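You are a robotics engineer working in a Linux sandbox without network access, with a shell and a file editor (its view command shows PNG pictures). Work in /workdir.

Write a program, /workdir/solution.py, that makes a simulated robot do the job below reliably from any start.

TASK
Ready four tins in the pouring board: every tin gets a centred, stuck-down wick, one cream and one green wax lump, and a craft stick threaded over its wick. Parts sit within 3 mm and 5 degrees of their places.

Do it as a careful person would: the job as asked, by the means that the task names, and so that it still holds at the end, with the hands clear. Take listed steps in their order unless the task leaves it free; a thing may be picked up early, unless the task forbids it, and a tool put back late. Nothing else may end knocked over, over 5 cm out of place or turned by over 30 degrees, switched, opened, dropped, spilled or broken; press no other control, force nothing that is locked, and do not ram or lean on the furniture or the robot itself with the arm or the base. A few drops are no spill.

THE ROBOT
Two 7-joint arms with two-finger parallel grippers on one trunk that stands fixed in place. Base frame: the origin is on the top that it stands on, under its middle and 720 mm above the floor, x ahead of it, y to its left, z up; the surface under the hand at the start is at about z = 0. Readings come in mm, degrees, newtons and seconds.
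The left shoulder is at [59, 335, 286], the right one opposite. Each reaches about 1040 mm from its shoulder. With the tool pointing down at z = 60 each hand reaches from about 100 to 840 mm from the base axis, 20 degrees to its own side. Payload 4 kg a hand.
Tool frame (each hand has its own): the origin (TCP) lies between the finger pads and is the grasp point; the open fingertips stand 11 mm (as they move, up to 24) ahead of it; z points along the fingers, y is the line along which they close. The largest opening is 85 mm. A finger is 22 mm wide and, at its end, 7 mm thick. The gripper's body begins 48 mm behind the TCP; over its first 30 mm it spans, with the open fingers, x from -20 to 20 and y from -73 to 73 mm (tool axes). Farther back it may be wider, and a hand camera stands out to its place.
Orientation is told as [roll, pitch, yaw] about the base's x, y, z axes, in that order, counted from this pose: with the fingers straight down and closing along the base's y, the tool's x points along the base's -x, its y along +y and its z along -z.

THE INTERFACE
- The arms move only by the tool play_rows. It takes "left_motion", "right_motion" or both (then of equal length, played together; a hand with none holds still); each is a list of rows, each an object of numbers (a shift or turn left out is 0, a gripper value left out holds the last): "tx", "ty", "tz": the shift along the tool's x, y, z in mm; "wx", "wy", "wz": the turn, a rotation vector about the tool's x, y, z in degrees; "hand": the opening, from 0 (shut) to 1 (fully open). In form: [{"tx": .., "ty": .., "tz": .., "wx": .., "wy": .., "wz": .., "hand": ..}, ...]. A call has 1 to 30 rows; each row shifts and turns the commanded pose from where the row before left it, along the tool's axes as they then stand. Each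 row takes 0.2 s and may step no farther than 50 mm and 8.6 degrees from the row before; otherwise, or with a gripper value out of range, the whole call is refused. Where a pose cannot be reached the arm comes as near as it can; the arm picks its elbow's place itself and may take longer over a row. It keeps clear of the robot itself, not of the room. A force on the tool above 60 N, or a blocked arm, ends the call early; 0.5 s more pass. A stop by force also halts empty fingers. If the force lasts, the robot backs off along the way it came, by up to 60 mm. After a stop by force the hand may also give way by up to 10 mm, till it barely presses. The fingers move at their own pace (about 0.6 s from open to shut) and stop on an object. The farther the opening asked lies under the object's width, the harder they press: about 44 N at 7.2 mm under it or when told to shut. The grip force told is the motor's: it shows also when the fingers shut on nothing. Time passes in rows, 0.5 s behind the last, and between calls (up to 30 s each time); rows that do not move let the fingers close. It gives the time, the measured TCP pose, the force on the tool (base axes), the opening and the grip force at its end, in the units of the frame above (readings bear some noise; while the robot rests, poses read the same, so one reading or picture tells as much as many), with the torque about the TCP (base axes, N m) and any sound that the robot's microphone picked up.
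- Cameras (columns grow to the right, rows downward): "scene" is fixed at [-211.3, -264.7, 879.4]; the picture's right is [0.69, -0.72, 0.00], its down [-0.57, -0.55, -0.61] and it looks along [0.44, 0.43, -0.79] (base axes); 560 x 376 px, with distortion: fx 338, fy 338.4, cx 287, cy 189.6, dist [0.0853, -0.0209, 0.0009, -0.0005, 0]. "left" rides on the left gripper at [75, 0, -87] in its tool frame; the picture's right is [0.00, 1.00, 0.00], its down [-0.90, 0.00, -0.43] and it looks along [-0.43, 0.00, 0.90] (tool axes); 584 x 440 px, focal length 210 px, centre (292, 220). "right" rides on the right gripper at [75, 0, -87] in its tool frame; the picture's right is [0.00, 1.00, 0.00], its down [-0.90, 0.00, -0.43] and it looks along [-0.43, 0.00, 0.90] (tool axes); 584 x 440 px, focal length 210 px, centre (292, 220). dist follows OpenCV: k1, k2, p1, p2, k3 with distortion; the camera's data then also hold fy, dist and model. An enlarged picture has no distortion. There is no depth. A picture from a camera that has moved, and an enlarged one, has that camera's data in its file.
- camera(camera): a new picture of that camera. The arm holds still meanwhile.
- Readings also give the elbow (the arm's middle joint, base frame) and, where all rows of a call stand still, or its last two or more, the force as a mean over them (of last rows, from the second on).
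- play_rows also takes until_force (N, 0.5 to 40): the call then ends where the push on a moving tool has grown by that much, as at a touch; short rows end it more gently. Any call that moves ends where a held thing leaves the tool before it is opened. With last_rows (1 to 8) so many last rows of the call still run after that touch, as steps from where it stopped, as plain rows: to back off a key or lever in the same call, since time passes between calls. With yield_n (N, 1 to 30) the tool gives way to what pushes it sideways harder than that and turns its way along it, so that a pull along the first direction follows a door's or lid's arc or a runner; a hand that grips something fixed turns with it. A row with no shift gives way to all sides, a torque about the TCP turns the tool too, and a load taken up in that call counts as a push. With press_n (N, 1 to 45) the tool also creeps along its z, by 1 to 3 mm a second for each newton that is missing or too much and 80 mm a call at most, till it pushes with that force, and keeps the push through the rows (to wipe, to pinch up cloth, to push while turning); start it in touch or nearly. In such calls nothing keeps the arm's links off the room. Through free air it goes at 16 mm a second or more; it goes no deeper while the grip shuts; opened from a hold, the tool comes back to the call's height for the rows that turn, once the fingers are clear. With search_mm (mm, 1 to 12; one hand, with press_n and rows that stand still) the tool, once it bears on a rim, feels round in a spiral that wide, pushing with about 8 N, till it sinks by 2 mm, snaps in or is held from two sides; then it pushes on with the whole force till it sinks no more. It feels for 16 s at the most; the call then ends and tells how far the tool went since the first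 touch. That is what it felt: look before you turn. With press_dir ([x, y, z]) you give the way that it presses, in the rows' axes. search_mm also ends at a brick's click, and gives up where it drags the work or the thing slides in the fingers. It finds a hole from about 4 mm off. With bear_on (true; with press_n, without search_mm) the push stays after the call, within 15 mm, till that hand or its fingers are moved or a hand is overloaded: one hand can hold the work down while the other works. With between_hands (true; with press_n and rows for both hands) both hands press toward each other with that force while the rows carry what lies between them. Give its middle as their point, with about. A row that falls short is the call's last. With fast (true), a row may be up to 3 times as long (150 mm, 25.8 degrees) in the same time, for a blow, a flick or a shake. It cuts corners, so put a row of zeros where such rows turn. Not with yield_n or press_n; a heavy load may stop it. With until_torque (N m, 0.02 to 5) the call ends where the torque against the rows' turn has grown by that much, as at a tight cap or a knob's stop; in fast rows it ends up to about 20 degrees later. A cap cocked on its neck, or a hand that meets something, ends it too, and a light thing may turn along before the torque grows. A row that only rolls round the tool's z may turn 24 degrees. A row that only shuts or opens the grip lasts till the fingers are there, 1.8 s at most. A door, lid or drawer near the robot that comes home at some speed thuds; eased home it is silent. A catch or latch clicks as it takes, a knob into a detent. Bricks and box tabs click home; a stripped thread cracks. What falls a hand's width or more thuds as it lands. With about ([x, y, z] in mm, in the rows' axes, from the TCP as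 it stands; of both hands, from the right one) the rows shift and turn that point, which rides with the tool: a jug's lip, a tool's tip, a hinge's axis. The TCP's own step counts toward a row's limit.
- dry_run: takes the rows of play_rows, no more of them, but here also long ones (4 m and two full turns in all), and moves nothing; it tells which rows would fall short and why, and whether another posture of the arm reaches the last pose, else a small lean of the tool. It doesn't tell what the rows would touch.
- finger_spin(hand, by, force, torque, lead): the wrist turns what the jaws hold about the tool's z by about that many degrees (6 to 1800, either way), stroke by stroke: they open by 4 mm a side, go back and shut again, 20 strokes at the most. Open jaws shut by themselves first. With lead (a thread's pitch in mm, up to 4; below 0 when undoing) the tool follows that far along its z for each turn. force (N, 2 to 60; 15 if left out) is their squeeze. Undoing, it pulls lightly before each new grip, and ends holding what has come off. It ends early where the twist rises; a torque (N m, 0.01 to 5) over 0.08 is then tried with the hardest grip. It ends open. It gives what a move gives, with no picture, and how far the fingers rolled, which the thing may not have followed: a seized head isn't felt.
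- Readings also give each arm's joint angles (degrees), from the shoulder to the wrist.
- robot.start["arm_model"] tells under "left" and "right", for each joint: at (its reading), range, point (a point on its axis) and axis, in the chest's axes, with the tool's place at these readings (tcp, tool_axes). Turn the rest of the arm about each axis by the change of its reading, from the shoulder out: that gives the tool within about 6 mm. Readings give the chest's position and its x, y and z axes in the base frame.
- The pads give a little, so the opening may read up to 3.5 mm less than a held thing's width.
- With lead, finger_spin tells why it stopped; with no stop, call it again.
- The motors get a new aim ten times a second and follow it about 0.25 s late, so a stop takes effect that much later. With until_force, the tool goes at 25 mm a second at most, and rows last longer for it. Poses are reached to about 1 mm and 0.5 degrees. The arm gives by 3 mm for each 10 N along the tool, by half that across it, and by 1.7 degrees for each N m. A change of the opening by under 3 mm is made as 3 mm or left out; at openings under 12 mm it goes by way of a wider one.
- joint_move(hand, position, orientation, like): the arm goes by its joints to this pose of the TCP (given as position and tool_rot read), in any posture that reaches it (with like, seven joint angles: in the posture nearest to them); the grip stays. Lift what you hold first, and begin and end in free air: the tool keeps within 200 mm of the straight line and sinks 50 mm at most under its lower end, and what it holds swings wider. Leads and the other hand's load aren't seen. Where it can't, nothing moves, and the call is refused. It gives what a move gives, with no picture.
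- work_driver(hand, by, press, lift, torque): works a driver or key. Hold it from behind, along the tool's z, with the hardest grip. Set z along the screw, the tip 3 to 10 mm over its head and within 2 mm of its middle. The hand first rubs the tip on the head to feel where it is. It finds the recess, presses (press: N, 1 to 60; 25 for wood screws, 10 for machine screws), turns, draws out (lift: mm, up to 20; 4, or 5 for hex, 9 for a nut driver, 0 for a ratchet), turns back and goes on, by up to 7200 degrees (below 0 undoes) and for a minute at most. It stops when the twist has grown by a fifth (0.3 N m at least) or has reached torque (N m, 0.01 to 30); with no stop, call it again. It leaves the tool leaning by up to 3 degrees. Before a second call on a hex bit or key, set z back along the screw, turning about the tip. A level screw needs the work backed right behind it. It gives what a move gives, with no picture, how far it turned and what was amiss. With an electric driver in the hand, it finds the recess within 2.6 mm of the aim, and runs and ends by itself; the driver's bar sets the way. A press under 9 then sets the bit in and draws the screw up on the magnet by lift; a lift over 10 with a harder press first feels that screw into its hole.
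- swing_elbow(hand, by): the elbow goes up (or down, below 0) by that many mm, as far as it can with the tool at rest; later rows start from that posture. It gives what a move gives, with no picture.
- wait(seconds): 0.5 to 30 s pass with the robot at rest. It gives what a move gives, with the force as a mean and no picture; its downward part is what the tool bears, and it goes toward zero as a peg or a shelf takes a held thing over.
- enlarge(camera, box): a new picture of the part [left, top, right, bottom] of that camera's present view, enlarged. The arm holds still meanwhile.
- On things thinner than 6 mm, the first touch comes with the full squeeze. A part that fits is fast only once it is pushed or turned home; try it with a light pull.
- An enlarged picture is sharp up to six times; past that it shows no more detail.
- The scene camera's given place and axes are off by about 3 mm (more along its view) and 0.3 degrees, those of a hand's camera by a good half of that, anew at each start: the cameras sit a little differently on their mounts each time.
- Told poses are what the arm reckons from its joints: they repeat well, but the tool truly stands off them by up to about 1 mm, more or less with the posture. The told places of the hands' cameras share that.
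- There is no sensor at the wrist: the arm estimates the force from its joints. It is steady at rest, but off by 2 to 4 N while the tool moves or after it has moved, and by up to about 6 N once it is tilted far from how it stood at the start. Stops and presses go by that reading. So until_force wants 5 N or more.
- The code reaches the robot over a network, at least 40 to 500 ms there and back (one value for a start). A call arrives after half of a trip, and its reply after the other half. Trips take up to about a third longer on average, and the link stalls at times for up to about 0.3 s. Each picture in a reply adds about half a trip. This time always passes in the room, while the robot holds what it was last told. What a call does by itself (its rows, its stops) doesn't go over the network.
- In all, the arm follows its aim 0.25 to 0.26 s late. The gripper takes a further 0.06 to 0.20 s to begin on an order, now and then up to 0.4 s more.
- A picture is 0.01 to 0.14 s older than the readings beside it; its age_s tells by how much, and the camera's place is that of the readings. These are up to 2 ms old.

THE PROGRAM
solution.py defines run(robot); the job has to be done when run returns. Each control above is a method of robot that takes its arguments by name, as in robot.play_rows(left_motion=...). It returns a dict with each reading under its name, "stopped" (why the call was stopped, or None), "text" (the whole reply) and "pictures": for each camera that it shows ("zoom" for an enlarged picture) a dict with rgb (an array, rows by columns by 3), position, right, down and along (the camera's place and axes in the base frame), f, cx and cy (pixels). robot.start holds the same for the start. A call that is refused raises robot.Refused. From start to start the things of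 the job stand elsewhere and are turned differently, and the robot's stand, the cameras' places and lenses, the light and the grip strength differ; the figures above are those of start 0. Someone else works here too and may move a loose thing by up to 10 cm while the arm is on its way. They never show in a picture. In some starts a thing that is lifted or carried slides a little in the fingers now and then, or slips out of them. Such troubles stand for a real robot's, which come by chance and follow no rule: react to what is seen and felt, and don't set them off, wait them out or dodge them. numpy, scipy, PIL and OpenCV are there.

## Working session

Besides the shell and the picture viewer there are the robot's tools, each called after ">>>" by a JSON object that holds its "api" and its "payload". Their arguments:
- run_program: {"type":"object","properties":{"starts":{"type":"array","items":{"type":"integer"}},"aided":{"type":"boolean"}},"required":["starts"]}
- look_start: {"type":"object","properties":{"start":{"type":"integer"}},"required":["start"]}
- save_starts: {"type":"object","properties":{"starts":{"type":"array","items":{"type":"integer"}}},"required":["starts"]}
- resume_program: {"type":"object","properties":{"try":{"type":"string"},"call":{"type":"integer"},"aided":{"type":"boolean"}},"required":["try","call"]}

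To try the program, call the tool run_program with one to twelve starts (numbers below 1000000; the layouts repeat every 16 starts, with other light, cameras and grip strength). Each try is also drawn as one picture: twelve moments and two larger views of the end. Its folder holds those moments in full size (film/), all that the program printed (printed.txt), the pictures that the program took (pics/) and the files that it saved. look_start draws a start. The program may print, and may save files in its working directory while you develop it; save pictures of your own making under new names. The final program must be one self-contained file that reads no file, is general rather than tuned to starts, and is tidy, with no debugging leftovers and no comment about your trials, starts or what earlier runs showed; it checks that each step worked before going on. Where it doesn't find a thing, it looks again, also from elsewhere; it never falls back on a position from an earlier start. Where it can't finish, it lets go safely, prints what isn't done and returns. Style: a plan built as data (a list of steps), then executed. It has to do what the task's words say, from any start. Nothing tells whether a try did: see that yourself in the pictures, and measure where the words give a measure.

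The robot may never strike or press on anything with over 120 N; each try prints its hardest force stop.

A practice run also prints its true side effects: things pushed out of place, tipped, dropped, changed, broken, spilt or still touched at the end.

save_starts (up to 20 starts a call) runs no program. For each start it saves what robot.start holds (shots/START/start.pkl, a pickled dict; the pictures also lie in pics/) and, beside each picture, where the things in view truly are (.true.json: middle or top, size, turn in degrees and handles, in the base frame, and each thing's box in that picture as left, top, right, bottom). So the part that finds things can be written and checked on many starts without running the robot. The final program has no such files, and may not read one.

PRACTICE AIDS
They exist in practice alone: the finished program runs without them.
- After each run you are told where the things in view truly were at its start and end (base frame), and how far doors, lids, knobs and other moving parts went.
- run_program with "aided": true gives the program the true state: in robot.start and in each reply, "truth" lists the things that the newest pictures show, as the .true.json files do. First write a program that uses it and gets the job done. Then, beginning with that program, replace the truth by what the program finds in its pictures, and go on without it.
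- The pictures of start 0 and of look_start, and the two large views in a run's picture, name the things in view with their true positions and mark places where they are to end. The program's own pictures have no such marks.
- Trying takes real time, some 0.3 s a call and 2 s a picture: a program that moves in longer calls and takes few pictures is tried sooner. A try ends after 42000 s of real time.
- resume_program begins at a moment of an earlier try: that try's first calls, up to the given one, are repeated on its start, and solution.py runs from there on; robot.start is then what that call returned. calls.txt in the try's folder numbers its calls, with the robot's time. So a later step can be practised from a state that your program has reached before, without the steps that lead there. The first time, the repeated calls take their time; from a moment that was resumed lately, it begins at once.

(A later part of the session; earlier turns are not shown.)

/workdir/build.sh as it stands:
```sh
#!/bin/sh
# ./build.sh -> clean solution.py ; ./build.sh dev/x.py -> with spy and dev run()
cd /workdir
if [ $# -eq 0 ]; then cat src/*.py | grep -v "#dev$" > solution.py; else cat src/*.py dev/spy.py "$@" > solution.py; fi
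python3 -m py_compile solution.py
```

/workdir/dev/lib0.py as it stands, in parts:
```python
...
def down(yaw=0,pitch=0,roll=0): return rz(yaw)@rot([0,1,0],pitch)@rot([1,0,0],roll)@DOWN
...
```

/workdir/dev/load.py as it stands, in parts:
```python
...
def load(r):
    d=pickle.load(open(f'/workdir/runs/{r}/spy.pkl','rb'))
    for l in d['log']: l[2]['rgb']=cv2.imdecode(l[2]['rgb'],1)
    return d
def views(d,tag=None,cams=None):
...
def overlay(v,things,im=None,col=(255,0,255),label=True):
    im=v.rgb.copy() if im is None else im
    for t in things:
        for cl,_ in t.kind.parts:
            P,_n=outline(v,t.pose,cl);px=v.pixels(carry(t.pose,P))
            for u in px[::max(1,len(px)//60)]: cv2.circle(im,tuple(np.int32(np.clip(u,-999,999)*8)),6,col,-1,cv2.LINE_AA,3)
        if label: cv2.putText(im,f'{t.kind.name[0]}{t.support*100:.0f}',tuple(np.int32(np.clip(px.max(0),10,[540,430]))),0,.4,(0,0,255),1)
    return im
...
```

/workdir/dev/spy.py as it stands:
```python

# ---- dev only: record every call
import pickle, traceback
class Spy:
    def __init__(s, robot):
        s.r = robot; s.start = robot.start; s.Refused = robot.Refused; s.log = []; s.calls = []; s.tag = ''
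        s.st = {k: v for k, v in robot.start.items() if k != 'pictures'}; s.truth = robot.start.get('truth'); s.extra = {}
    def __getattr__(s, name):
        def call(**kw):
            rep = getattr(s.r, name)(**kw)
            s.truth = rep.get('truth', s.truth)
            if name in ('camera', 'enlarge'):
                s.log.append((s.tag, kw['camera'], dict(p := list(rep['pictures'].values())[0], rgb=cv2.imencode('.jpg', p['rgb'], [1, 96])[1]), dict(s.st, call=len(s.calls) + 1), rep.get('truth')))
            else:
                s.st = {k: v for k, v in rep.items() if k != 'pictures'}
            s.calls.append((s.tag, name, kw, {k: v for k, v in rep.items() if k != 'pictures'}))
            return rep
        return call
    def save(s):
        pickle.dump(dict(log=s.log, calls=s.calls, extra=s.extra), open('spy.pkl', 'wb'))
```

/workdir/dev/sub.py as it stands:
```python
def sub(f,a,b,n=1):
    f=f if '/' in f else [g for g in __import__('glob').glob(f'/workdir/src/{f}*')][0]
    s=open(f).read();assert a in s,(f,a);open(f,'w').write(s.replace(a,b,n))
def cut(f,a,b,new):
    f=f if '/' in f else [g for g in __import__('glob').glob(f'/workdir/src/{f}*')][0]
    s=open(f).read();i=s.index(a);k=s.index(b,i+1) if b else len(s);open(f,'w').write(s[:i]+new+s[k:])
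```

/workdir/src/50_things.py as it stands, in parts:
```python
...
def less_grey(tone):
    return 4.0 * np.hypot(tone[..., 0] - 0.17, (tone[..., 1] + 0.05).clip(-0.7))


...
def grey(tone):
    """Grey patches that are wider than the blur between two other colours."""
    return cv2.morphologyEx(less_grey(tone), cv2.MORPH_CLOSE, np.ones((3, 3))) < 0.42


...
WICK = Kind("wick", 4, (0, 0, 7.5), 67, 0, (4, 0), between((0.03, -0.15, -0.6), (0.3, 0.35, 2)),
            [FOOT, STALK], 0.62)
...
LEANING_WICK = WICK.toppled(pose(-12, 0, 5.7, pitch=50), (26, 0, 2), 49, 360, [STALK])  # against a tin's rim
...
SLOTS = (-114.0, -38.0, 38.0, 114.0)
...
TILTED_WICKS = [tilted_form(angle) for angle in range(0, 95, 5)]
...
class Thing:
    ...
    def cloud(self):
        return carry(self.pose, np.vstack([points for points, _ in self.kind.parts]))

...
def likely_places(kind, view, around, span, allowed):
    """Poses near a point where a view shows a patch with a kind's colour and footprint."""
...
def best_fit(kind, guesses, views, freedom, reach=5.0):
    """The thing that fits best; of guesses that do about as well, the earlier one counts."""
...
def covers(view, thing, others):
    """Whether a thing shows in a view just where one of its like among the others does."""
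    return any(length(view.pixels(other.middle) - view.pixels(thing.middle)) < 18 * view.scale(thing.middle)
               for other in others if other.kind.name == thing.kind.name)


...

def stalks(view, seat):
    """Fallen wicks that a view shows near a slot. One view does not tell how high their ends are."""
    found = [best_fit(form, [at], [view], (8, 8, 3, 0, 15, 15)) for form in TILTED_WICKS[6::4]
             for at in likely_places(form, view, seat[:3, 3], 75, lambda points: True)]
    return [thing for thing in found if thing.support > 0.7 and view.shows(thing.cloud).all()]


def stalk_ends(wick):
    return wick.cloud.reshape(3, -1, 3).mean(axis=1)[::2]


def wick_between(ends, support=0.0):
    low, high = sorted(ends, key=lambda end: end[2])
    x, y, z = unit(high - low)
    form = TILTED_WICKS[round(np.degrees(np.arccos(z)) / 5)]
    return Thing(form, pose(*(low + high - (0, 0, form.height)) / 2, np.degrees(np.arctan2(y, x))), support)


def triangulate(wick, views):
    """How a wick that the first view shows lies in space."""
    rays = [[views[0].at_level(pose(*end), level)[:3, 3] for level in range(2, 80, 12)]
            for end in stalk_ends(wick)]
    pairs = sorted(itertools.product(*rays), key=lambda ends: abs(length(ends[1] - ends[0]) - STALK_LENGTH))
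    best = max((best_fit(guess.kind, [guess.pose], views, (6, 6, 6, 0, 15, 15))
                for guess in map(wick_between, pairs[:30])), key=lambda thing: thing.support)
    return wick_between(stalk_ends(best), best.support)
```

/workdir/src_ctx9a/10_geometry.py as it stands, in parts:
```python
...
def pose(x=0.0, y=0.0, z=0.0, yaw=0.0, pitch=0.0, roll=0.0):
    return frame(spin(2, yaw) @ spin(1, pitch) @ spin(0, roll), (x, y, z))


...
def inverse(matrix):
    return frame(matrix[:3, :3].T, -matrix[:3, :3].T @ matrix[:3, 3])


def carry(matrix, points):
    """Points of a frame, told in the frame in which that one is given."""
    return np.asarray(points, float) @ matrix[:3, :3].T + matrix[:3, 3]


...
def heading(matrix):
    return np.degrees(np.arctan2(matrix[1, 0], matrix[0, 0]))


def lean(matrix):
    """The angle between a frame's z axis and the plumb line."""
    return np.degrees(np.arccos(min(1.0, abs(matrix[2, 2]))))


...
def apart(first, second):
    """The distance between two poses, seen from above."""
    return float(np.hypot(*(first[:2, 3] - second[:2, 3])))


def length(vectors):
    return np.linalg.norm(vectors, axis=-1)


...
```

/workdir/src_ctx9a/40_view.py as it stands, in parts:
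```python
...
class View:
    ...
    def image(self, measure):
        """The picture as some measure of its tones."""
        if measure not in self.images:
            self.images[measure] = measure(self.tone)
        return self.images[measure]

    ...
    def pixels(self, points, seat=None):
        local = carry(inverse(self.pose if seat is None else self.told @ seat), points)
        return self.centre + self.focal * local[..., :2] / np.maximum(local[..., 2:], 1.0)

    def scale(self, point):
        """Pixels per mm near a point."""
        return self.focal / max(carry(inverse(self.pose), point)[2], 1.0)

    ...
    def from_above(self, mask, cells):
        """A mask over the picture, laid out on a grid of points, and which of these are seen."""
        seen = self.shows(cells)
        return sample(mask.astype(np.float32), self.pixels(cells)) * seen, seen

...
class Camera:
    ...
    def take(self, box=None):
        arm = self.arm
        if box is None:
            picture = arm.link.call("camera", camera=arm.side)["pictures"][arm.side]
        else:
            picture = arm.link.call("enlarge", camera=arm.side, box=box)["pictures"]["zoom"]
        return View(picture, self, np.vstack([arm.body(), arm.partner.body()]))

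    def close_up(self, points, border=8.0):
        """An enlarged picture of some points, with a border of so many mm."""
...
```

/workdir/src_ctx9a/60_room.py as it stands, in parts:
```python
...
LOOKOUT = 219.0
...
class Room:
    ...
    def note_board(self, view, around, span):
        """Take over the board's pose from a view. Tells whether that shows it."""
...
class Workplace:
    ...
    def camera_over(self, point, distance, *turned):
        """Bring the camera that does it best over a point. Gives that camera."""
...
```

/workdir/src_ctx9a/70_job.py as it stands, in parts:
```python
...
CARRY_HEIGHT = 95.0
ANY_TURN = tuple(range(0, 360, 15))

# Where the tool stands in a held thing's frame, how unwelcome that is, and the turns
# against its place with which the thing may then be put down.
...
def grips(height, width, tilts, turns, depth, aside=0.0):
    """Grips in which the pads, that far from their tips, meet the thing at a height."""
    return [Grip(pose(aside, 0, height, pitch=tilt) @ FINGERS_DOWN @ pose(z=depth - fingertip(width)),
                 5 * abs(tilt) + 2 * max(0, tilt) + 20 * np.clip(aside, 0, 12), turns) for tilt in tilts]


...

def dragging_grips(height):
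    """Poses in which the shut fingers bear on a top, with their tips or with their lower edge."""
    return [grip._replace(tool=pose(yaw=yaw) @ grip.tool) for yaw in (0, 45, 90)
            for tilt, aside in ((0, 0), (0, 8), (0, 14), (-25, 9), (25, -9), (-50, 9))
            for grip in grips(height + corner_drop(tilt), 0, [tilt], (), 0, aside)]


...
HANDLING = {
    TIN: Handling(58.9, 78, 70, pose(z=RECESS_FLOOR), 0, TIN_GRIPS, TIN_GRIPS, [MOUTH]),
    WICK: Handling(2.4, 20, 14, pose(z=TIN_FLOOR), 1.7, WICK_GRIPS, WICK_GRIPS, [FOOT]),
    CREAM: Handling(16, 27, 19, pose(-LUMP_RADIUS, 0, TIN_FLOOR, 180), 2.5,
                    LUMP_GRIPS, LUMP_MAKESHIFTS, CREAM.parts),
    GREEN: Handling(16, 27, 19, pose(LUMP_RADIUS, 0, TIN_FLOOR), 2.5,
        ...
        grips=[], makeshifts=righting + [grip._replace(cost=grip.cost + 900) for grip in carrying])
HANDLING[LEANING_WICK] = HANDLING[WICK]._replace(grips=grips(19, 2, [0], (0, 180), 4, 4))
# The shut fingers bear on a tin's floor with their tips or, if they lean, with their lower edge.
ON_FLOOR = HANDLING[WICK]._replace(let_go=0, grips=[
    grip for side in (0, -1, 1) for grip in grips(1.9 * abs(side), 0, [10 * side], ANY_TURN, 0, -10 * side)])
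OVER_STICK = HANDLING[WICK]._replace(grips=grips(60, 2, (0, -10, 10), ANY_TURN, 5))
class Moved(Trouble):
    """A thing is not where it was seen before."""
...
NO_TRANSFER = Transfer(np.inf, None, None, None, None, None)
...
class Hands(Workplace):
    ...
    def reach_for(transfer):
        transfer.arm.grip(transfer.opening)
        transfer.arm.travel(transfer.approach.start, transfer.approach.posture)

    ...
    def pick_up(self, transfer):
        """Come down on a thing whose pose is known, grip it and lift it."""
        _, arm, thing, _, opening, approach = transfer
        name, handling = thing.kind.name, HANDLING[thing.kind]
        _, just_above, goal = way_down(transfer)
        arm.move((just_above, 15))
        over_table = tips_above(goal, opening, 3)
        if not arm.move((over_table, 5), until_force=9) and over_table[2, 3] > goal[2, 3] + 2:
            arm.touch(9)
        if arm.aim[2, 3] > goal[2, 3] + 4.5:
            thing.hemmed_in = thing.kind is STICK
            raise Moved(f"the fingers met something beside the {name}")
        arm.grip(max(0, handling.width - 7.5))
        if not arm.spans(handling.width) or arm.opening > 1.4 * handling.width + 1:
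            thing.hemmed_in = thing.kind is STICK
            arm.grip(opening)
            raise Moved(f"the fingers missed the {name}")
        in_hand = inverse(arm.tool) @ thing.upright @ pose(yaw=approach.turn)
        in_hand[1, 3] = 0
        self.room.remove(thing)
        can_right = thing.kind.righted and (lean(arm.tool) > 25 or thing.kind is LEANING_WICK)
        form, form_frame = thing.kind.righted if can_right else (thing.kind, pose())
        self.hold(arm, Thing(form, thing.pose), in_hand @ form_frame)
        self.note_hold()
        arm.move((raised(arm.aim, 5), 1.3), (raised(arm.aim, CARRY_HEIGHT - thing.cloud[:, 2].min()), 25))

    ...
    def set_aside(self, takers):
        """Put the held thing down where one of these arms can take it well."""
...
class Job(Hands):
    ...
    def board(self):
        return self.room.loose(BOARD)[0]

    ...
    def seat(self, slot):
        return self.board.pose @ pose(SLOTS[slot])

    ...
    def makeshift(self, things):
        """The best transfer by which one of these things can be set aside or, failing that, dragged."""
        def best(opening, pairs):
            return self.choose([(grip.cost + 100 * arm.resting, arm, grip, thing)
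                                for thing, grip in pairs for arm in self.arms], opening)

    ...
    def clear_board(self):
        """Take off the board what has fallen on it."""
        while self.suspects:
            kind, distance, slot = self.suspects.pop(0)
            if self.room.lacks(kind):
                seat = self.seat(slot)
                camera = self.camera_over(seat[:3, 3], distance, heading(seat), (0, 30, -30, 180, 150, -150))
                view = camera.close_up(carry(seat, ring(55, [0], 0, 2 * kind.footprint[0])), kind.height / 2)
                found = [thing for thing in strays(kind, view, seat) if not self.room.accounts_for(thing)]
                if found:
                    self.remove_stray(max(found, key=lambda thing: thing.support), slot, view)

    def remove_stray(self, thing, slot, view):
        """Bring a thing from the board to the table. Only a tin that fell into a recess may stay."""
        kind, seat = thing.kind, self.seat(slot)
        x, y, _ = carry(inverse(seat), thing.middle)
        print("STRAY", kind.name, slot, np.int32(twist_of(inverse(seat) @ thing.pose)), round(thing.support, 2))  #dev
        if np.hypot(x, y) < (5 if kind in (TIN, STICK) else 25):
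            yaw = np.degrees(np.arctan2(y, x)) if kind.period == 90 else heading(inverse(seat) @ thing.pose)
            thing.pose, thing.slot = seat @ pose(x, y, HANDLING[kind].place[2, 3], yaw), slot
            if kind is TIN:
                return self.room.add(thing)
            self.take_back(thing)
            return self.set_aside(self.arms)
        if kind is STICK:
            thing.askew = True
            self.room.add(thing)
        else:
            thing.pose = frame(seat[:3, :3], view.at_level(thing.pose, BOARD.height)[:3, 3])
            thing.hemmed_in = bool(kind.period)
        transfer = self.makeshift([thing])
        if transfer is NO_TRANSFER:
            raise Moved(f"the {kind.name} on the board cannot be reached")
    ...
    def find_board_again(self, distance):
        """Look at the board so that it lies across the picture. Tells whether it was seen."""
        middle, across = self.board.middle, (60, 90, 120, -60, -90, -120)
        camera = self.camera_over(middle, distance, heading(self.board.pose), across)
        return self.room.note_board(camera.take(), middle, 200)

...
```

```bash
cd /workdir && python3 - <<'E'
exec(open('dev/sub.py').read())
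sub('50','''    """Grey patches that are wider than the blur between two other colours."""
    return cv2.morphologyEx(less_grey(tone), cv2.MORPH_CLOSE, np.ones((3, 3))) < 0.42''','''    """Grey patches that are wider than the blur between two other colours."""
    return cv2.morphologyEx(less_grey(tone), cv2.MORPH_CLOSE, np.ones((3, 3))) < 0.5''')
E
cat > dev/stalk2.py <<'E'
exec(open('/workdir/dev/load.py').read())
from multiprocessing import Pool
def one(a):
    r,lo,hi=a;d=load(r);V=views(d,[i for i,l in enumerate(d['log']) if lo<l[3]['call']<hi and abs(l[2]['position'][2]-219)<3]);out=[]
    for v in V:
        b=[t for t in v.truth if t['name']=='pouring board'][0];B=pose(*b['centre'][:2],0,b['yaw']);seat=min((B@pose(s) for s in SLOTS),key=lambda s:apart(s,v.pose))
        T=[t for t in v.truth if 'footed' in t['name']]
        placed=[Thing(WICK,pose(*t['centre'][:2],11)) for t in T if t['tilt']<3 and 43<t['centre'][2]<46]
        F=sorted([t for t in stalks(v,seat) if not covers(v,t,placed)],key=lambda t:-t.support);s=f"{r[-3:]} {v.st['call']} n{len(F)}"
        for t in F:
            a,b_=stalk_ends(t);side=t.pose[:3,1]
            P=np.linspace(a,b_,30)[:,None]+np.array([-1,0,1])[:,None]*side
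            cov=v.from_above(grey(v.tone),P)[0].mean()
            dd=min([length(v.pixels(np.array(u['centre'],float))-v.pixels(t.middle))/v.scale(t.middle) for u in T],default=999)
            s+=f" [{t.support:.2f} c{cov:.2f} d{dd:.0f}]"
        out.append((s,cv2.resize(overlay(v,F),None,fx=.45,fy=.45,interpolation=cv2.INTER_AREA)))
    return out
if __name__=='__main__':
    R=sum(Pool(4).map(one,[('057_start247',206,232),('052_start229',281,300),('052_start233',257,275),('052_start225',444,458),('053_start225',250,270)]),[])
    print('\n'.join(s for s,_ in R));save([im for _,im in R],W=1860)
E
time python3 dev/stalk2.py | cut -c1-200
```

```text
247 209 n11 [0.99 c0.45 d186] [0.99 c0.28 d147] [0.98 c0.39 d113] [0.98 c0.35 d154] [0.98 c0.37 d140] [0.97 c0.36 d165] [0.97 c0.47 d187] [0.97 c0.38 d87] [0.97 c0.33 d225] [0.94 c0.42 d183] [0.82 c0.
247 211 n17 [0.99 c0.39 d113] [0.99 c0.37 d60] [0.99 c0.35 d98] [0.99 c0.36 d100] [0.98 c0.36 d95] [0.98 c0.43 d116] [0.98 c0.39 d104] [0.97 c0.40 d54] [0.96 c0.98 d2] [0.95 c0.99 d3] [0.93 c0.99 d7] 
229 283 n11 [0.99 c0.29 d46] [0.98 c0.38 d50] [0.98 c0.37 d60] [0.98 c0.31 d51] [0.98 c0.27 d48] [0.98 c0.37 d48] [0.97 c0.38 d53] [0.89 c0.24 d36] [0.88 c0.22 d40] [0.83 c0.28 d39] [0.80 c0.30 d57]
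229 285 n9 [0.99 c0.23 d68] [0.99 c0.26 d71] [0.98 c0.23 d71] [0.98 c0.32 d68] [0.98 c0.36 d90] [0.98 c0.38 d94] [0.98 c0.36 d86] [0.97 c0.37 d79] [0.97 c0.38 d81]
229 287 n11 [0.99 c0.31 d137] [0.99 c0.34 d127] [0.99 c0.31 d136] [0.99 c0.35 d96] [0.98 c0.30 d143] [0.98 c0.34 d115] [0.98 c0.36 d104] [0.98 c0.35 d128] [0.97 c0.34 d105] [0.97 c0.27 d94] [0.97 c0.2
233 259 n15 [0.99 c0.32 d25] [0.99 c0.31 d24] [0.99 c0.58 d63] [0.99 c0.29 d51] [0.99 c0.54 d47] [0.98 c0.28 d49] [0.98 c0.54 d68] [0.98 c0.22 d54] [0.98 c0.21 d51] [0.97 c0.57 d72] [0.97 c0.28 d53] [
233 261 n22 [0.99 c0.47 d103] [0.99 c0.44 d70] [0.99 c0.31 d89] [0.99 c0.41 d53] [0.98 c0.51 d79] [0.98 c0.28 d48] [0.98 c0.41 d56] [0.98 c0.28 d55] [0.98 c0.25 d40] [0.98 c0.55 d81] [0.98 c0.44 d100]
233 263 n18 [0.99 c0.28 d99] [0.99 c0.23 d76] [0.99 c0.38 d154] [0.98 c0.43 d108] [0.98 c0.31 d129] [0.98 c0.42 d92] [0.98 c0.41 d104] [0.98 c0.40 d163] [0.98 c0.46 d128] [0.98 c0.26 d73] [0.98 c0.49 
233 265 n10 [0.99 c0.40 d127] [0.98 c0.40 d148] [0.98 c0.20 d131] [0.98 c0.40 d168] [0.98 c0.42 d160] [0.97 c0.42 d184] [0.97 c0.44 d158] [0.97 c0.39 d131] [0.96 c0.33 d197] [0.80 c0.32 d184]
225 447 n14 [1.00 c0.34 d48] [0.99 c0.31 d52] [0.98 c0.41 d61] [0.98 c0.37 d52] [0.98 c0.27 d75] [0.98 c0.36 d50] [0.98 c0.35 d55] [0.97 c0.40 d51] [0.97 c0.36 d55] [0.97 c0.41 d52] [0.97 c0.35 d55] [
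225 449 n15 [0.99 c0.39 d54] [0.98 c0.41 d120] [0.98 c0.38 d89] [0.98 c0.43 d58] [0.98 c0.42 d111] [0.95 c0.40 d105] [0.95 c0.99 d97] [0.94 c0.54 d73] [0.93 c0.97 d100] [0.93 c0.56 d78] [0.93 c0.98 d9
225 252 n10 [0.99 c0.35 d53] [0.99 c0.37 d42] [0.99 c0.45 d23] [0.98 c0.37 d52] [0.98 c0.35 d47] [0.98 c0.37 d59] [0.98 c0.43 d27] [0.98 c0.36 d53] [0.97 c0.44 d23] [0.97 c0.35 d49]
225 254 n10 [0.99 c0.33 d50] [0.99 c0.47 d67] [0.98 c0.37 d43] [0.98 c0.50 d70] [0.98 c0.36 d61] [0.98 c0.36 d41] [0.97 c0.39 d55] [0.97 c0.50 d72] [0.89 c0.37 d56] [0.76 c0.36 d64]
225 256 n16 [0.99 c0.48 d116] [0.99 c0.46 d116] [0.99 c0.37 d91] [0.99 c0.32 d147] [0.99 c0.34 d49] [0.98 c0.41 d73] [0.98 c0.41 d145] [0.98 c0.44 d101] [0.98 c0.41 d73] [0.98 c0.34 d88] [0.97 c0.40 d
225 258 n11 [0.99 c0.49 d189] [0.99 c0.44 d156] [0.98 c0.32 d159] [0.98 c0.42 d117] [0.98 c0.44 d144] [0.98 c0.48 d164] [0.97 c0.41 d93] [0.97 c0.48 d171] [0.97 c0.50 d123] [0.87 c0.34 d170] [0.80 c0.
real	0m5.471s
user	0m8.808s
sys	0m0.969s
```

View /workdir/pics/m.png

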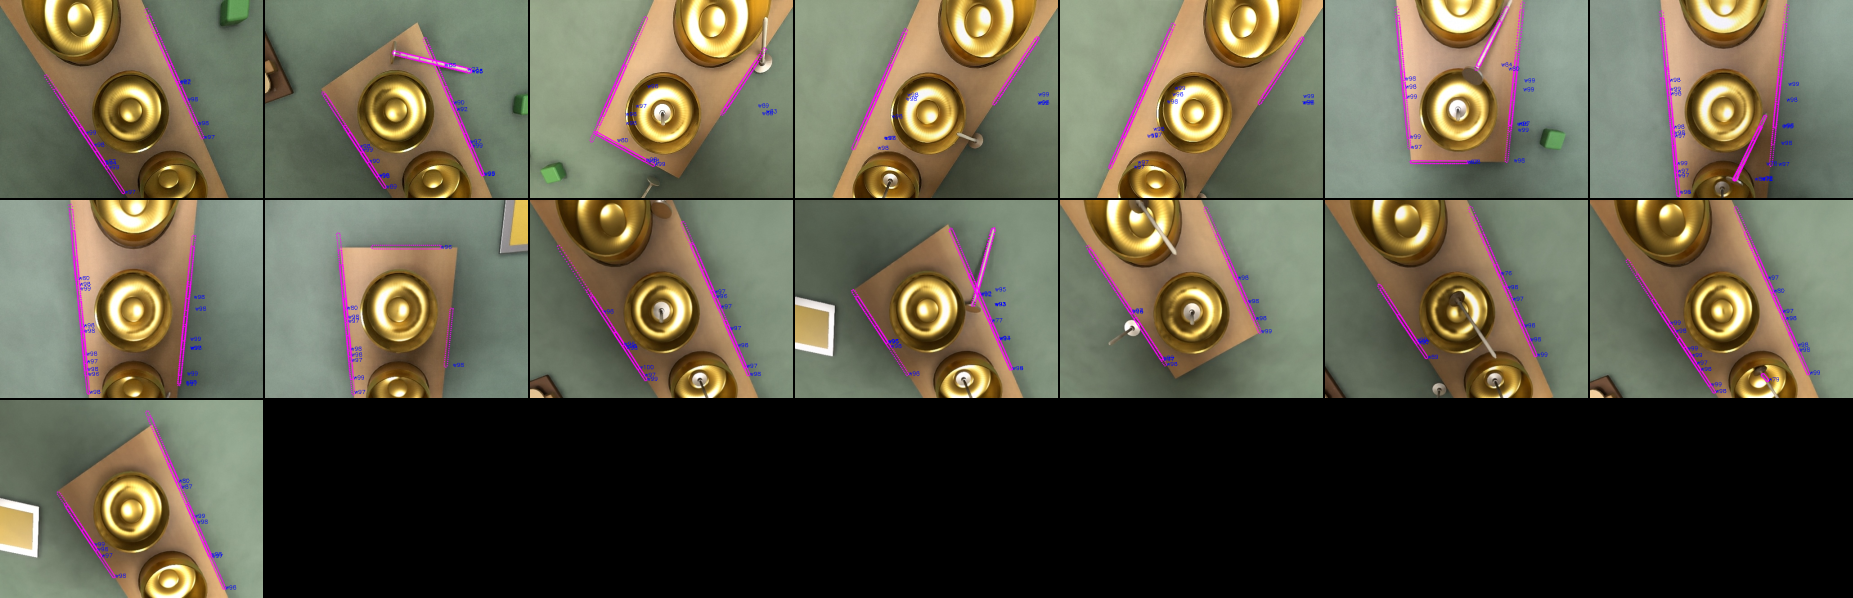

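```bash
cd /workdir && cat src/20_kinematics.py | sed -n 1,60p; cat dev/o.py; cat dev/full.py | head -70
```

```text
# ------------------------------------------------------------------ the arms' build

UPPER_ARM, FOREARM, WRIST_TO_TCP, CRANK = 420.8, 314.4, 309.5, 12.0
SHOULDERS = {"left": (60.0, 330.0, 286.0), "right": (60.0, -330.0, 286.0)}
JOINT_SIGNS = {"left": (-1, 1, 1, 1, 1, 1, 1), "right": (1, 1, -1, 1, -1, 1, -1)}
JOINT_LOW = np.array([-170.0, -120.0, -170.0, 12.0, -170.0, -115.0, -168.0])
JOINT_HIGH = np.array([170.0, 120.0, 170.0, 144.3, 170.0, 115.0, 168.0])
UPPER_ARM_ROLLS = np.array([0.0, 20.0, -20.0, 40.0, -40.0, 60.0, -60.0])
JOINT_GIVE, TOOL_GIVE = 0.74e-6, 0.33
WIDEST = 85.0
FINGERS_DOWN = pose(roll=180)
TOLD_ZERO = pose(pitch=180)
CAMERA_MOUNT = pose(75.0, 0.0, -87.5, pitch=-25.5) @ pose(yaw=90)
ROBOT_POSTS = [Block(0, 0, 0, 0, 0, 80, 150), Block(0, 0, 0, 0, 0, 45, 3000),
               *(Block(x, y, 0, 0, 0, 49, 330) for x, y, _ in SHOULDERS.values()),
               *(Block(x - 32, y, 0, 32, 36, 0, 110) for x, y, _ in SHOULDERS.values())]
SHOULDER_BALLS = np.array([(*shoulder, 76.0) for shoulder in SHOULDERS.values()])


def fingertip(opening):
    """How far the fingertips stand ahead of the TCP."""
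    return np.sqrt(57.15 ** 2 - (opening / 2 - 6) ** 2) - 32.95


def hand_spheres(opening):
    """Spheres (x, y, z, radius) in the tool frame that fill the gripper and its camera."""
    tip, pad = fingertip(opening), opening / 2
    finger = [(x, pad + 3.5, tip - back, 4.5) for x in (-7, 0, 7) for back in (4, 14, 24, 34)]
    finger += [(0, pad + 7, tip - back, 8) for back in (13, 23, 33, 43)]
    finger += [(0, pad + 12, tip - 54, 17), (0, 30 + pad * 0.62, -38, 17),
               (0, 46 + pad * 0.28, -55, 18), (0, 42, -78, 22), (0, 14, -68, 22)]
    mirrored = [(x, -y, z, radius) for x, y, z, radius in finger]
    body = [(0, 0, -92, 40), (0, 0, -122, 42), (0, 0, -155, 45), (-35, 0, -105, 29),
            (77, 0, -100, 29), (50, 0, -118, 26), (52, 24, -165, 27), (52, -24, -165, 27)]
    return np.array(finger + mirrored + body, float)


class Linkage:
    """The kinematics of one arm: a ball joint at the shoulder and at the wrist, and an elbow."""

    def __init__(self, side):
        self.shoulder = np.array(SHOULDERS[side])
        self.signs = np.array(JOINT_SIGNS[side])
        self.crank = CRANK * self.signs[2]

    def chain(self, joints):
        """The elbow, the wrist, the TCP and the tool's axes for postures (..., 7)."""
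        q = np.moveaxis(joints * self.signs, -1, 0)
        upper = spin(2, q[0]) @ spin(1, q[1])
        fore = upper @ spin(2, q[2]) @ spin(1, q[3])
        axes = fore @ spin(2, q[4]) @ spin(1, q[5]) @ spin(2, q[6] + 180)
        elbow = self.shoulder + UPPER_ARM * upper[..., 2] + self.crank * (upper[..., 1] - fore[..., 1])
        wrist = elbow + FOREARM * fore[..., 2]
        return elbow, wrist, wrist + WRIST_TO_TCP * axes[..., 2], axes

    def tool(self, joints):
        _, _, tcp, axes = self.chain(joints)
        return frame(axes, tcp)

WHAT=[((TIN,),9),((WICK,),13),((CREAM,GREEN),25),((STICK,),29)]
FAILS=0
NAMES={'pouring board':BOARD,'small gold tin':TIN,'sticky-footed wick':WICK,'soy wax lump':CREAM,'green wax lump':GREEN,'drilled craft stick':STICK}
ALL=(*FORMS,UPTURNED_TIN)
np.set_printoptions(precision=1,suppress=True,linewidth=200)
def run(robot):
    import builtins
    spy=Spy(robot);lines=[];spy.extra['states']={}
    def log(*a): lines.append(f'[{len(spy.calls)} {spy.st["time"]:.0f}s] '+' '.join(map(str,a)))
    globals()["print"]=lambda *a:log("!!" if ":" in str(a[0]) else " ",*a)
    def wrap(name,after):
        f=getattr(Job,name)
        def g(self,*a,**k):
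            r=f(self,*a,**k);after(self,r,*a);return r
        setattr(Job,name,g)
    wrap('measure',lambda j,r,t,*v:(len(v)>1 or not r) and log('  measure',len(v),r,ALL.index(t.kind),getattr(t,'trials',''),twist_of(t.pose),np.int32(np.array(j.supports)*100),'TRUE'*(not r and any(NAMES.get(x['name'],BOARD).name==t.kind.name and length((x['centre']-t.middle)[:2])<15 for x in spy.truth or []))))
    wrap('pick_up',lambda j,r,t,*a:log('  took',t.arm.side,'cost',round(t.cost),'grip',t.grip.cost,'open',t.arm.opening,'inhand',twist_of(t.grip.tool@j.in_hand)) or setattr(j,'g',t.grip))
    wrap('check_hold',lambda j,r,*a:log('  hold',j.slide,round(j.held.support,2)))
    wrap('look_into',lambda j,r,*a:log('  board',twist_of(j.board.pose)[[0,1,5]],np.int32(np.array(j.supports)*100)))
    wrap('search',lambda j,r,*a:log('  found',[sum(t.kind is k for t in j.room.things) for k in (BOARD,*ALL)]))
    job=Job(spy);plan=make_plan();first=0;failed=set()
    if 'RESUME' in globals():
        first,state=RESUME[0],pickle.loads(RESUME[1]);r=job.room
        r.table,r.half_size,fx,th,arms=state;r.fixtures=ROBOT_POSTS+[Block(*b) for b in fx if b[3]>40];r.things=[Thing((BOARD,*ALL)[k],p,1.,s) for k,p,s in th]
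        for a,(rest,tone,err,cal) in zip(job.arms,arms): a.rest=rest;a.camera.table_tone=tone;a.camera.mount_error=err;a.camera.calibrated=cal
    if 'before' in globals(): plan=before(job,spy,log,plan) or plan
    try:
        for i,step in list(enumerate(plan))[first:globals().get('LAST',99)]:
            r=job.room
            spy.extra['states'][i]=(len(spy.calls),pickle.dumps((r.table,r.half_size,[tuple(b) for b in r.fixtures],[((BOARD,*ALL).index(t.kind),t.pose,t.slot) for t in r.things],[(a.rest,a.camera.table_tone,a.camera.mount_error,a.camera.calibrated) for a in job.arms])))
            spy.tag=f'{i:02d} {step.name}';log(spy.tag);
            if step.needs in failed or not job.perform(step): failed.add(step.name);log('FAILED',step.name)
            if len(failed)>globals().get('FAILS',99): break
            if sum('!!' in l for l in lines)>globals().get('PATIENCE',30): break
        if 'after' in globals(): spy.tag='after';after(job,spy,log)
    except Exception: log(traceback.format_exc());builtins.print("CRASH")
    for a in job.arms: spy.extra[a.side]=(a.camera.table_tone,a.camera.mount_error);log(a.side,np.round(a.camera.mount_error,2).tolist())
    open('log.txt','w').write('\n'.join(lines)+'\n');spy.save()
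```

```bash
cd /workdir && python3 - <<'E'
exec(open('dev/sub.py').read())
cut('50','def stalks(view, seat):','def wick_between(','''def stalk_ends(wick):
    return wick.cloud.reshape(3, -1, 3).mean(axis=1)[::2]


def is_filled(wick, view):
    """Whether a stalk shows grey over its whole width, as the blur along an edge does not."""
    points = np.linspace(*stalk_ends(wick), 30)[:, None] + np.outer([-0.9, 0, 0.9], wick.pose[:3, 1])
    return view.from_above(view.image(grey), points)[0].mean() > 0.75


def stalks(view, seat):
    """Fallen wicks that a view shows near a slot. One view does not tell how high their ends are."""
    found = [best_fit(form, [at, at @ pose(yaw=180)], [view], (8, 8, 3, 0, 15, 15))
             for form in TILTED_WICKS[6::4]
             for at in likely_places(form, view, seat[:3, 3], 100, lambda points: True)]
    return [thing for thing in found if thing.support > 0.7 and is_filled(thing, view)]


''')
E
sed -n '/^def stalk_ends/,$p' src/50_things.py | head -40; time python3 dev/stalk.py | cut -c1-200
```

```text
def stalk_ends(wick):
    return wick.cloud.reshape(3, -1, 3).mean(axis=1)[::2]


def is_filled(wick, view):
    """Whether a stalk shows grey over its whole width, as the blur along an edge does not."""
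    points = np.linspace(*stalk_ends(wick), 30)[:, None] + np.outer([-0.9, 0, 0.9], wick.pose[:3, 1])
    return view.from_above(view.image(grey), points)[0].mean() > 0.75


def stalks(view, seat):
    """Fallen wicks that a view shows near a slot. One view does not tell how high their ends are."""
    found = [best_fit(form, [at, at @ pose(yaw=180)], [view], (8, 8, 3, 0, 15, 15))
             for form in TILTED_WICKS[6::4]
             for at in likely_places(form, view, seat[:3, 3], 100, lambda points: True)]
    return [thing for thing in found if thing.support > 0.7 and is_filled(thing, view)]


def wick_between(ends, support=0.0):
    low, high = sorted(ends, key=lambda end: end[2])
    x, y, z = unit(high - low)
    form = TILTED_WICKS[round(np.degrees(np.arccos(z)) / 5)]
    return Thing(form, pose(*(low + high - (0, 0, form.height)) / 2, np.degrees(np.arctan2(y, x))), support)


def triangulate(wick, views):
    """How a wick that the first view shows lies in space."""
    rays = [[views[0].at_level(pose(*end), level)[:3, 3] for level in range(2, 80, 12)]
            for end in stalk_ends(wick)]
    pairs = sorted(itertools.product(*rays), key=lambda ends: abs(length(ends[1] - ends[0]) - STALK_LENGTH))
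    best = max((best_fit(guess.kind, [guess.pose], views, (6, 6, 6, 0, 15, 15))
                for guess in map(wick_between, pairs[:30])), key=lambda thing: thing.support)
    return wick_between(stalk_ends(best), best.support)
247 209 n0
247 211 n5 0.94->0.97 [431 164  46] 55 vis0.0 true ([437.0, 167.0, 18.0], 100)
229 283 n0
229 285 n1 0.77->0.89 [468 438  35] 30 vis1.0 true ([468.0, 440.0, 33.0], 28)
229 287 n0
233 259 n4 0.83->0.82 [283 355  35] 60 vis1.0 true ([286.0, 358.0, 35.0], 121)
233 261 n5 0.83->0.83 [283 355  35] 60 vis0.7 true ([286.0, 358.0, 35.0], 121)
233 263 n0
233 265 n0
225 447 n0
225 449 n4 0.94->0.97 [310 329  42] 50 vis0.0 true ([359.0, 240.0, 44.0], 0)
225 252 n3 0.93->0.89 [446 200  40] 40 vis1.0 true ([442.0, 202.0, 40.0], 46)
225 254 n2 0.88->0.89 [448 199  40] 35 vis1.0 true ([442.0, 202.0, 40.0], 46)
225 256 n0
225 258 n0
real	0m8.136s
user	0m13.148s
sys	0m0.793s
```

View /workdir/pics/m.png

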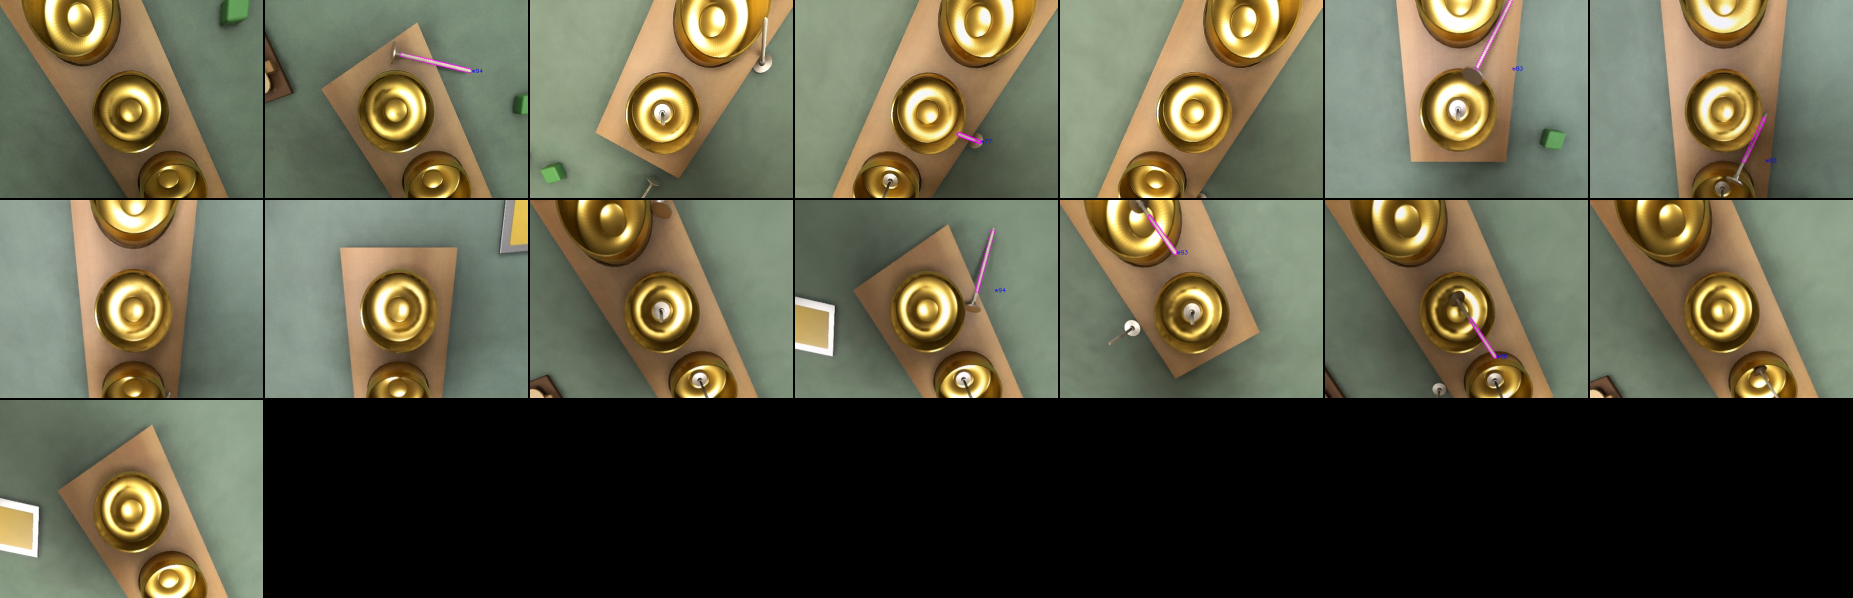

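```bash
cd /workdir && python3 - <<'E'
exec(open('dev/sub.py').read())
cut('50','def is_filled(wick, view):','def wick_between(','''def greyness(wick, view):
    """The share of a stalk that shows grey. The blur along an edge does not fill its width."""
    points = np.linspace(*stalk_ends(wick), 30)[:, None] + np.outer([-0.9, 0, 0.9], wick.pose[:3, 1])
    return view.from_above(view.image(grey), points)[0].mean()


def stalks(view, seat):
    """Fallen wicks that a view shows near a slot. One view does not tell how high their ends are."""
    found = [best_fit(form, [at, at @ pose(yaw=180)], [view], (8, 8, 3, 0, 15, 15))
             for form in TILTED_WICKS[6::4]
             for at in likely_places(form, view, seat[:3, 3], 100, lambda points: True)]
    return [thing for thing in found if thing.support > 0.7 and greyness(thing, view) > 0.75]


''')
sub('50','''                for guess in map(wick_between, pairs[:30])), key=lambda thing: thing.support)
    return wick_between(stalk_ends(best), best.support)''','''                for guess in map(wick_between, pairs[:30])),
               key=lambda thing: thing.support * greyness(thing, views[1]))
    return wick_between(stalk_ends(best), best.support * greyness(best, views[1]))''')
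sub('50','''    """Grey patches that are wider than the blur between two other colours."""
''','')
sub('70','''def dragging_grips(height):''','''def stalk_grips(form):
    """Grips across a leaning stalk, in which the hand does not lean far when it puts the wick down."""
    low, high = stalk_ends(Thing(form, pose()))
    across = [grip._replace(tool=pose(*low + share * (high - low), yaw) @ grip.tool,
                            cost=grip.cost + 300 * abs(share - 0.6) + 40 * (5 - depth))
              for share in (0.15, 0.3, 0.45, 0.6, 0.75, 0.87) for yaw in (0, 180) for depth in (5, 2.5)
              for grip in grips(0, 2, (0, -15), ANY_TURN, depth)]
    return [grip for grip in across if lean(inverse(form.righted[1]) @ grip.tool) < 47]


def dragging_grips(height):''')
sub('70','''HANDLING[LEANING_WICK] = HANDLING[WICK]._replace(grips=grips(19, 2, [0], (0, 180), 4, 4))
''','''HANDLING[LEANING_WICK] = HANDLING[WICK]._replace(grips=grips(19, 2, [0], (0, 180), 4, 4))
for form in TILTED_WICKS:
    HANDLING[form] = HANDLING[WICK]._replace(open_to=13, makeshifts=stalk_grips(form))
''')
sub('70','''(lean(arm.tool) > 25 or thing.kind is LEANING_WICK)''','''(lean(arm.tool) > 25 or thing.kind in (LEANING_WICK, *TILTED_WICKS))''')
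sub('70','''                    self.remove_stray(max(found, key=lambda thing: thing.support), slot, view)
''','''                    self.remove_stray(max(found, key=lambda thing: thing.support), slot, view)
                elif kind is WICK:
                    self.remove_tilted_wick(seat, view)

    def remove_tilted_wick(self, seat, view):
        """If a view shows a wick that lies across the board or the tins, bring it to the table."""
        found = [thing for thing in stalks(view, seat) if not covers(view, thing, self.room.things)]
        if not found:
            return
        wick = max(found, key=lambda thing: thing.support)
        eye = (inverse(wick.upright) @ view.pose)[1, 3]
        beside = carry(wick.upright, (0, -np.sign(eye) * max(25, 75 - abs(eye)), 0)) * [1, 1, 0]
        camera = self.camera_over(beside, LOOKOUT, heading(wick.pose), LENGTHWISE)
        wick = triangulate(wick, [view, camera.close_up(wick.cloud, 25)])
        print("TILTED", np.int32(wick.middle), TILTED_WICKS.index(wick.kind) * 5, round(heading(wick.pose)), round(wick.support, 2))  #dev
        transfer = self.makeshift([wick])
        if wick.support < 0.55 or transfer is NO_TRANSFER:
            raise Moved("the wick on the board cannot be gripped")
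        self.reach_for(transfer)
        self.pick_up(transfer)
        self.set_aside(self.arms)
''')
sub('70','''heading(seat), (0, 30, -30, 180, 150, -150))''','''heading(seat), LENGTHWISE)''')
sub('70','''ANY_TURN = tuple(range(0, 360, 15))
''','''ANY_TURN = tuple(range(0, 360, 15))
LENGTHWISE, CROSSWISE = (0, 30, -30, 180, 150, -150), (60, 90, 120, -60, -90, -120)
''')
sub('70','''        middle, across = self.board.middle, (60, 90, 120, -60, -90, -120)
        camera = self.camera_over(middle, distance, heading(self.board.pose), across)
        return self.room.note_board(camera.take(), middle, 200)''','''        camera = self.camera_over(self.board.middle, distance, heading(self.board.pose), CROSSWISE)
        return self.room.note_board(camera.take(), self.board.middle, 200)''')
E
grep -n "DROP\|STRAY\|!!" runs/057_start247/log.txt | head -20 | cut -c1-160; cat dev/res.py; cat dev/t3.sh
```

```text
54:[206 299s] !! tin 1, wick: it slipped out of the fingers
81:[286 456s] !! tin 3, wick: the wick is off its place
94:[310 479s] !! tin 4, wick: no wick can be reached
97:[347 547s] !! tin 4, wick: no wick can be reached
101:[398 638s] !! tin 4, wick: the wick does not lie as it was seen
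103:[406 653s] !! tin 4, wick: the wick does not lie as it was seen
105:[411 664s] !! tin 4, wick: the wick is not where it was seen
110:[487 810s] !! tin 4, wick: no wick can be reached
114:[536 893s] !! tin 4, wick: the wick does not lie as it was seen
116:[543 903s] !! tin 4, wick: the wick does not lie as it was seen
118:[551 917s] !! tin 4, wick: the wick does not lie as it was seen
120:[559 931s] !! tin 4, wick: the wick does not lie as it was seen
121:[564 939s] !! tin 4, wick: something stands too near the wick
123:[576 954s] !! tin 4, wick: the fingers missed the wick
124:[581 959s] !! tin 4, wick: something stands too near the wick
# python3 dev/res.py 027_65 step [first [last]] > dev/r.py ; ./build.sh dev/full.py dev/r.py ; prints call number to stderr
exec(open('/workdir/dev/load.py').read())
r=sys.argv[1].replace("_","_start");d=load(r);a=list(map(int,sys.argv[2:]));n,s=d['extra']['states'][a[0]]
print(f'RESUME=({a[1] if len(a)>1 else a[0]},{s!r})');print(n,file=sys.stderr)
if len(a)>2: print(f'LAST={a[2]}')
T,H=pickle.loads(s)[:2];m=bare_table(views(d,range(6)),grid_of(T,*H,10.0))
print(f'def bare_table(v,c): return np.unpackbits(np.frombuffer({np.packbits(m).tobytes()!r},np.uint8))[:{m.size}].reshape({m.shape})')
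#!/bin/sh
for d in /workdir/runs/$1*; do echo "== $(basename $d)"; grep -E 'DROP|STRAY|FAILED|!!|found|Error' $d/log.txt | grep -v injected | sed -E 's/ [0-9]+s\]/]/; s/!! tin [1-4], [a-z ]+: (the )?//; s/ +/ /g; s/ was set down for a better grip/ relay/; s/ is not where it was seen/ NW/; s/ does not lie as it was seen/ NL/; s/ found \[.*\]/ found/; s/ lump//; s/, /,/g' | cut -c1-80 | tr '\n' ' ' | cut -c1-${2:-1300}; echo; done
```

```bash
cd /workdir && printf 'WHAT=[((WICK,),13)]\nFAILS=0\n' > dev/o2.py && sed -i 's/^ALL=.*/ALL=(*FORMS,UPTURNED_TIN,LEANING_WICK,*TILTED_WICKS)/; s/for k in (BOARD,\*ALL)\]))$/for k in (BOARD,*ALL[:10])]))/' dev/full.py && ./build.sh dev/full.py dev/onboard.py dev/o2.py && python3 -c "
import solution as s
for i,f in enumerate(s.TILTED_WICKS): print(i*5,len(s.HANDLING[f].makeshifts),end='; ')
"
```

```text
0 48; 5 48; 10 48; 15 48; 20 48; 25 48; 30 48; 35 36; 40 36; 45 36; 50 36; 55 36; 60 36; 65 48; 70 48; 75 48; 80 48; 85 48; 90 48; 
```

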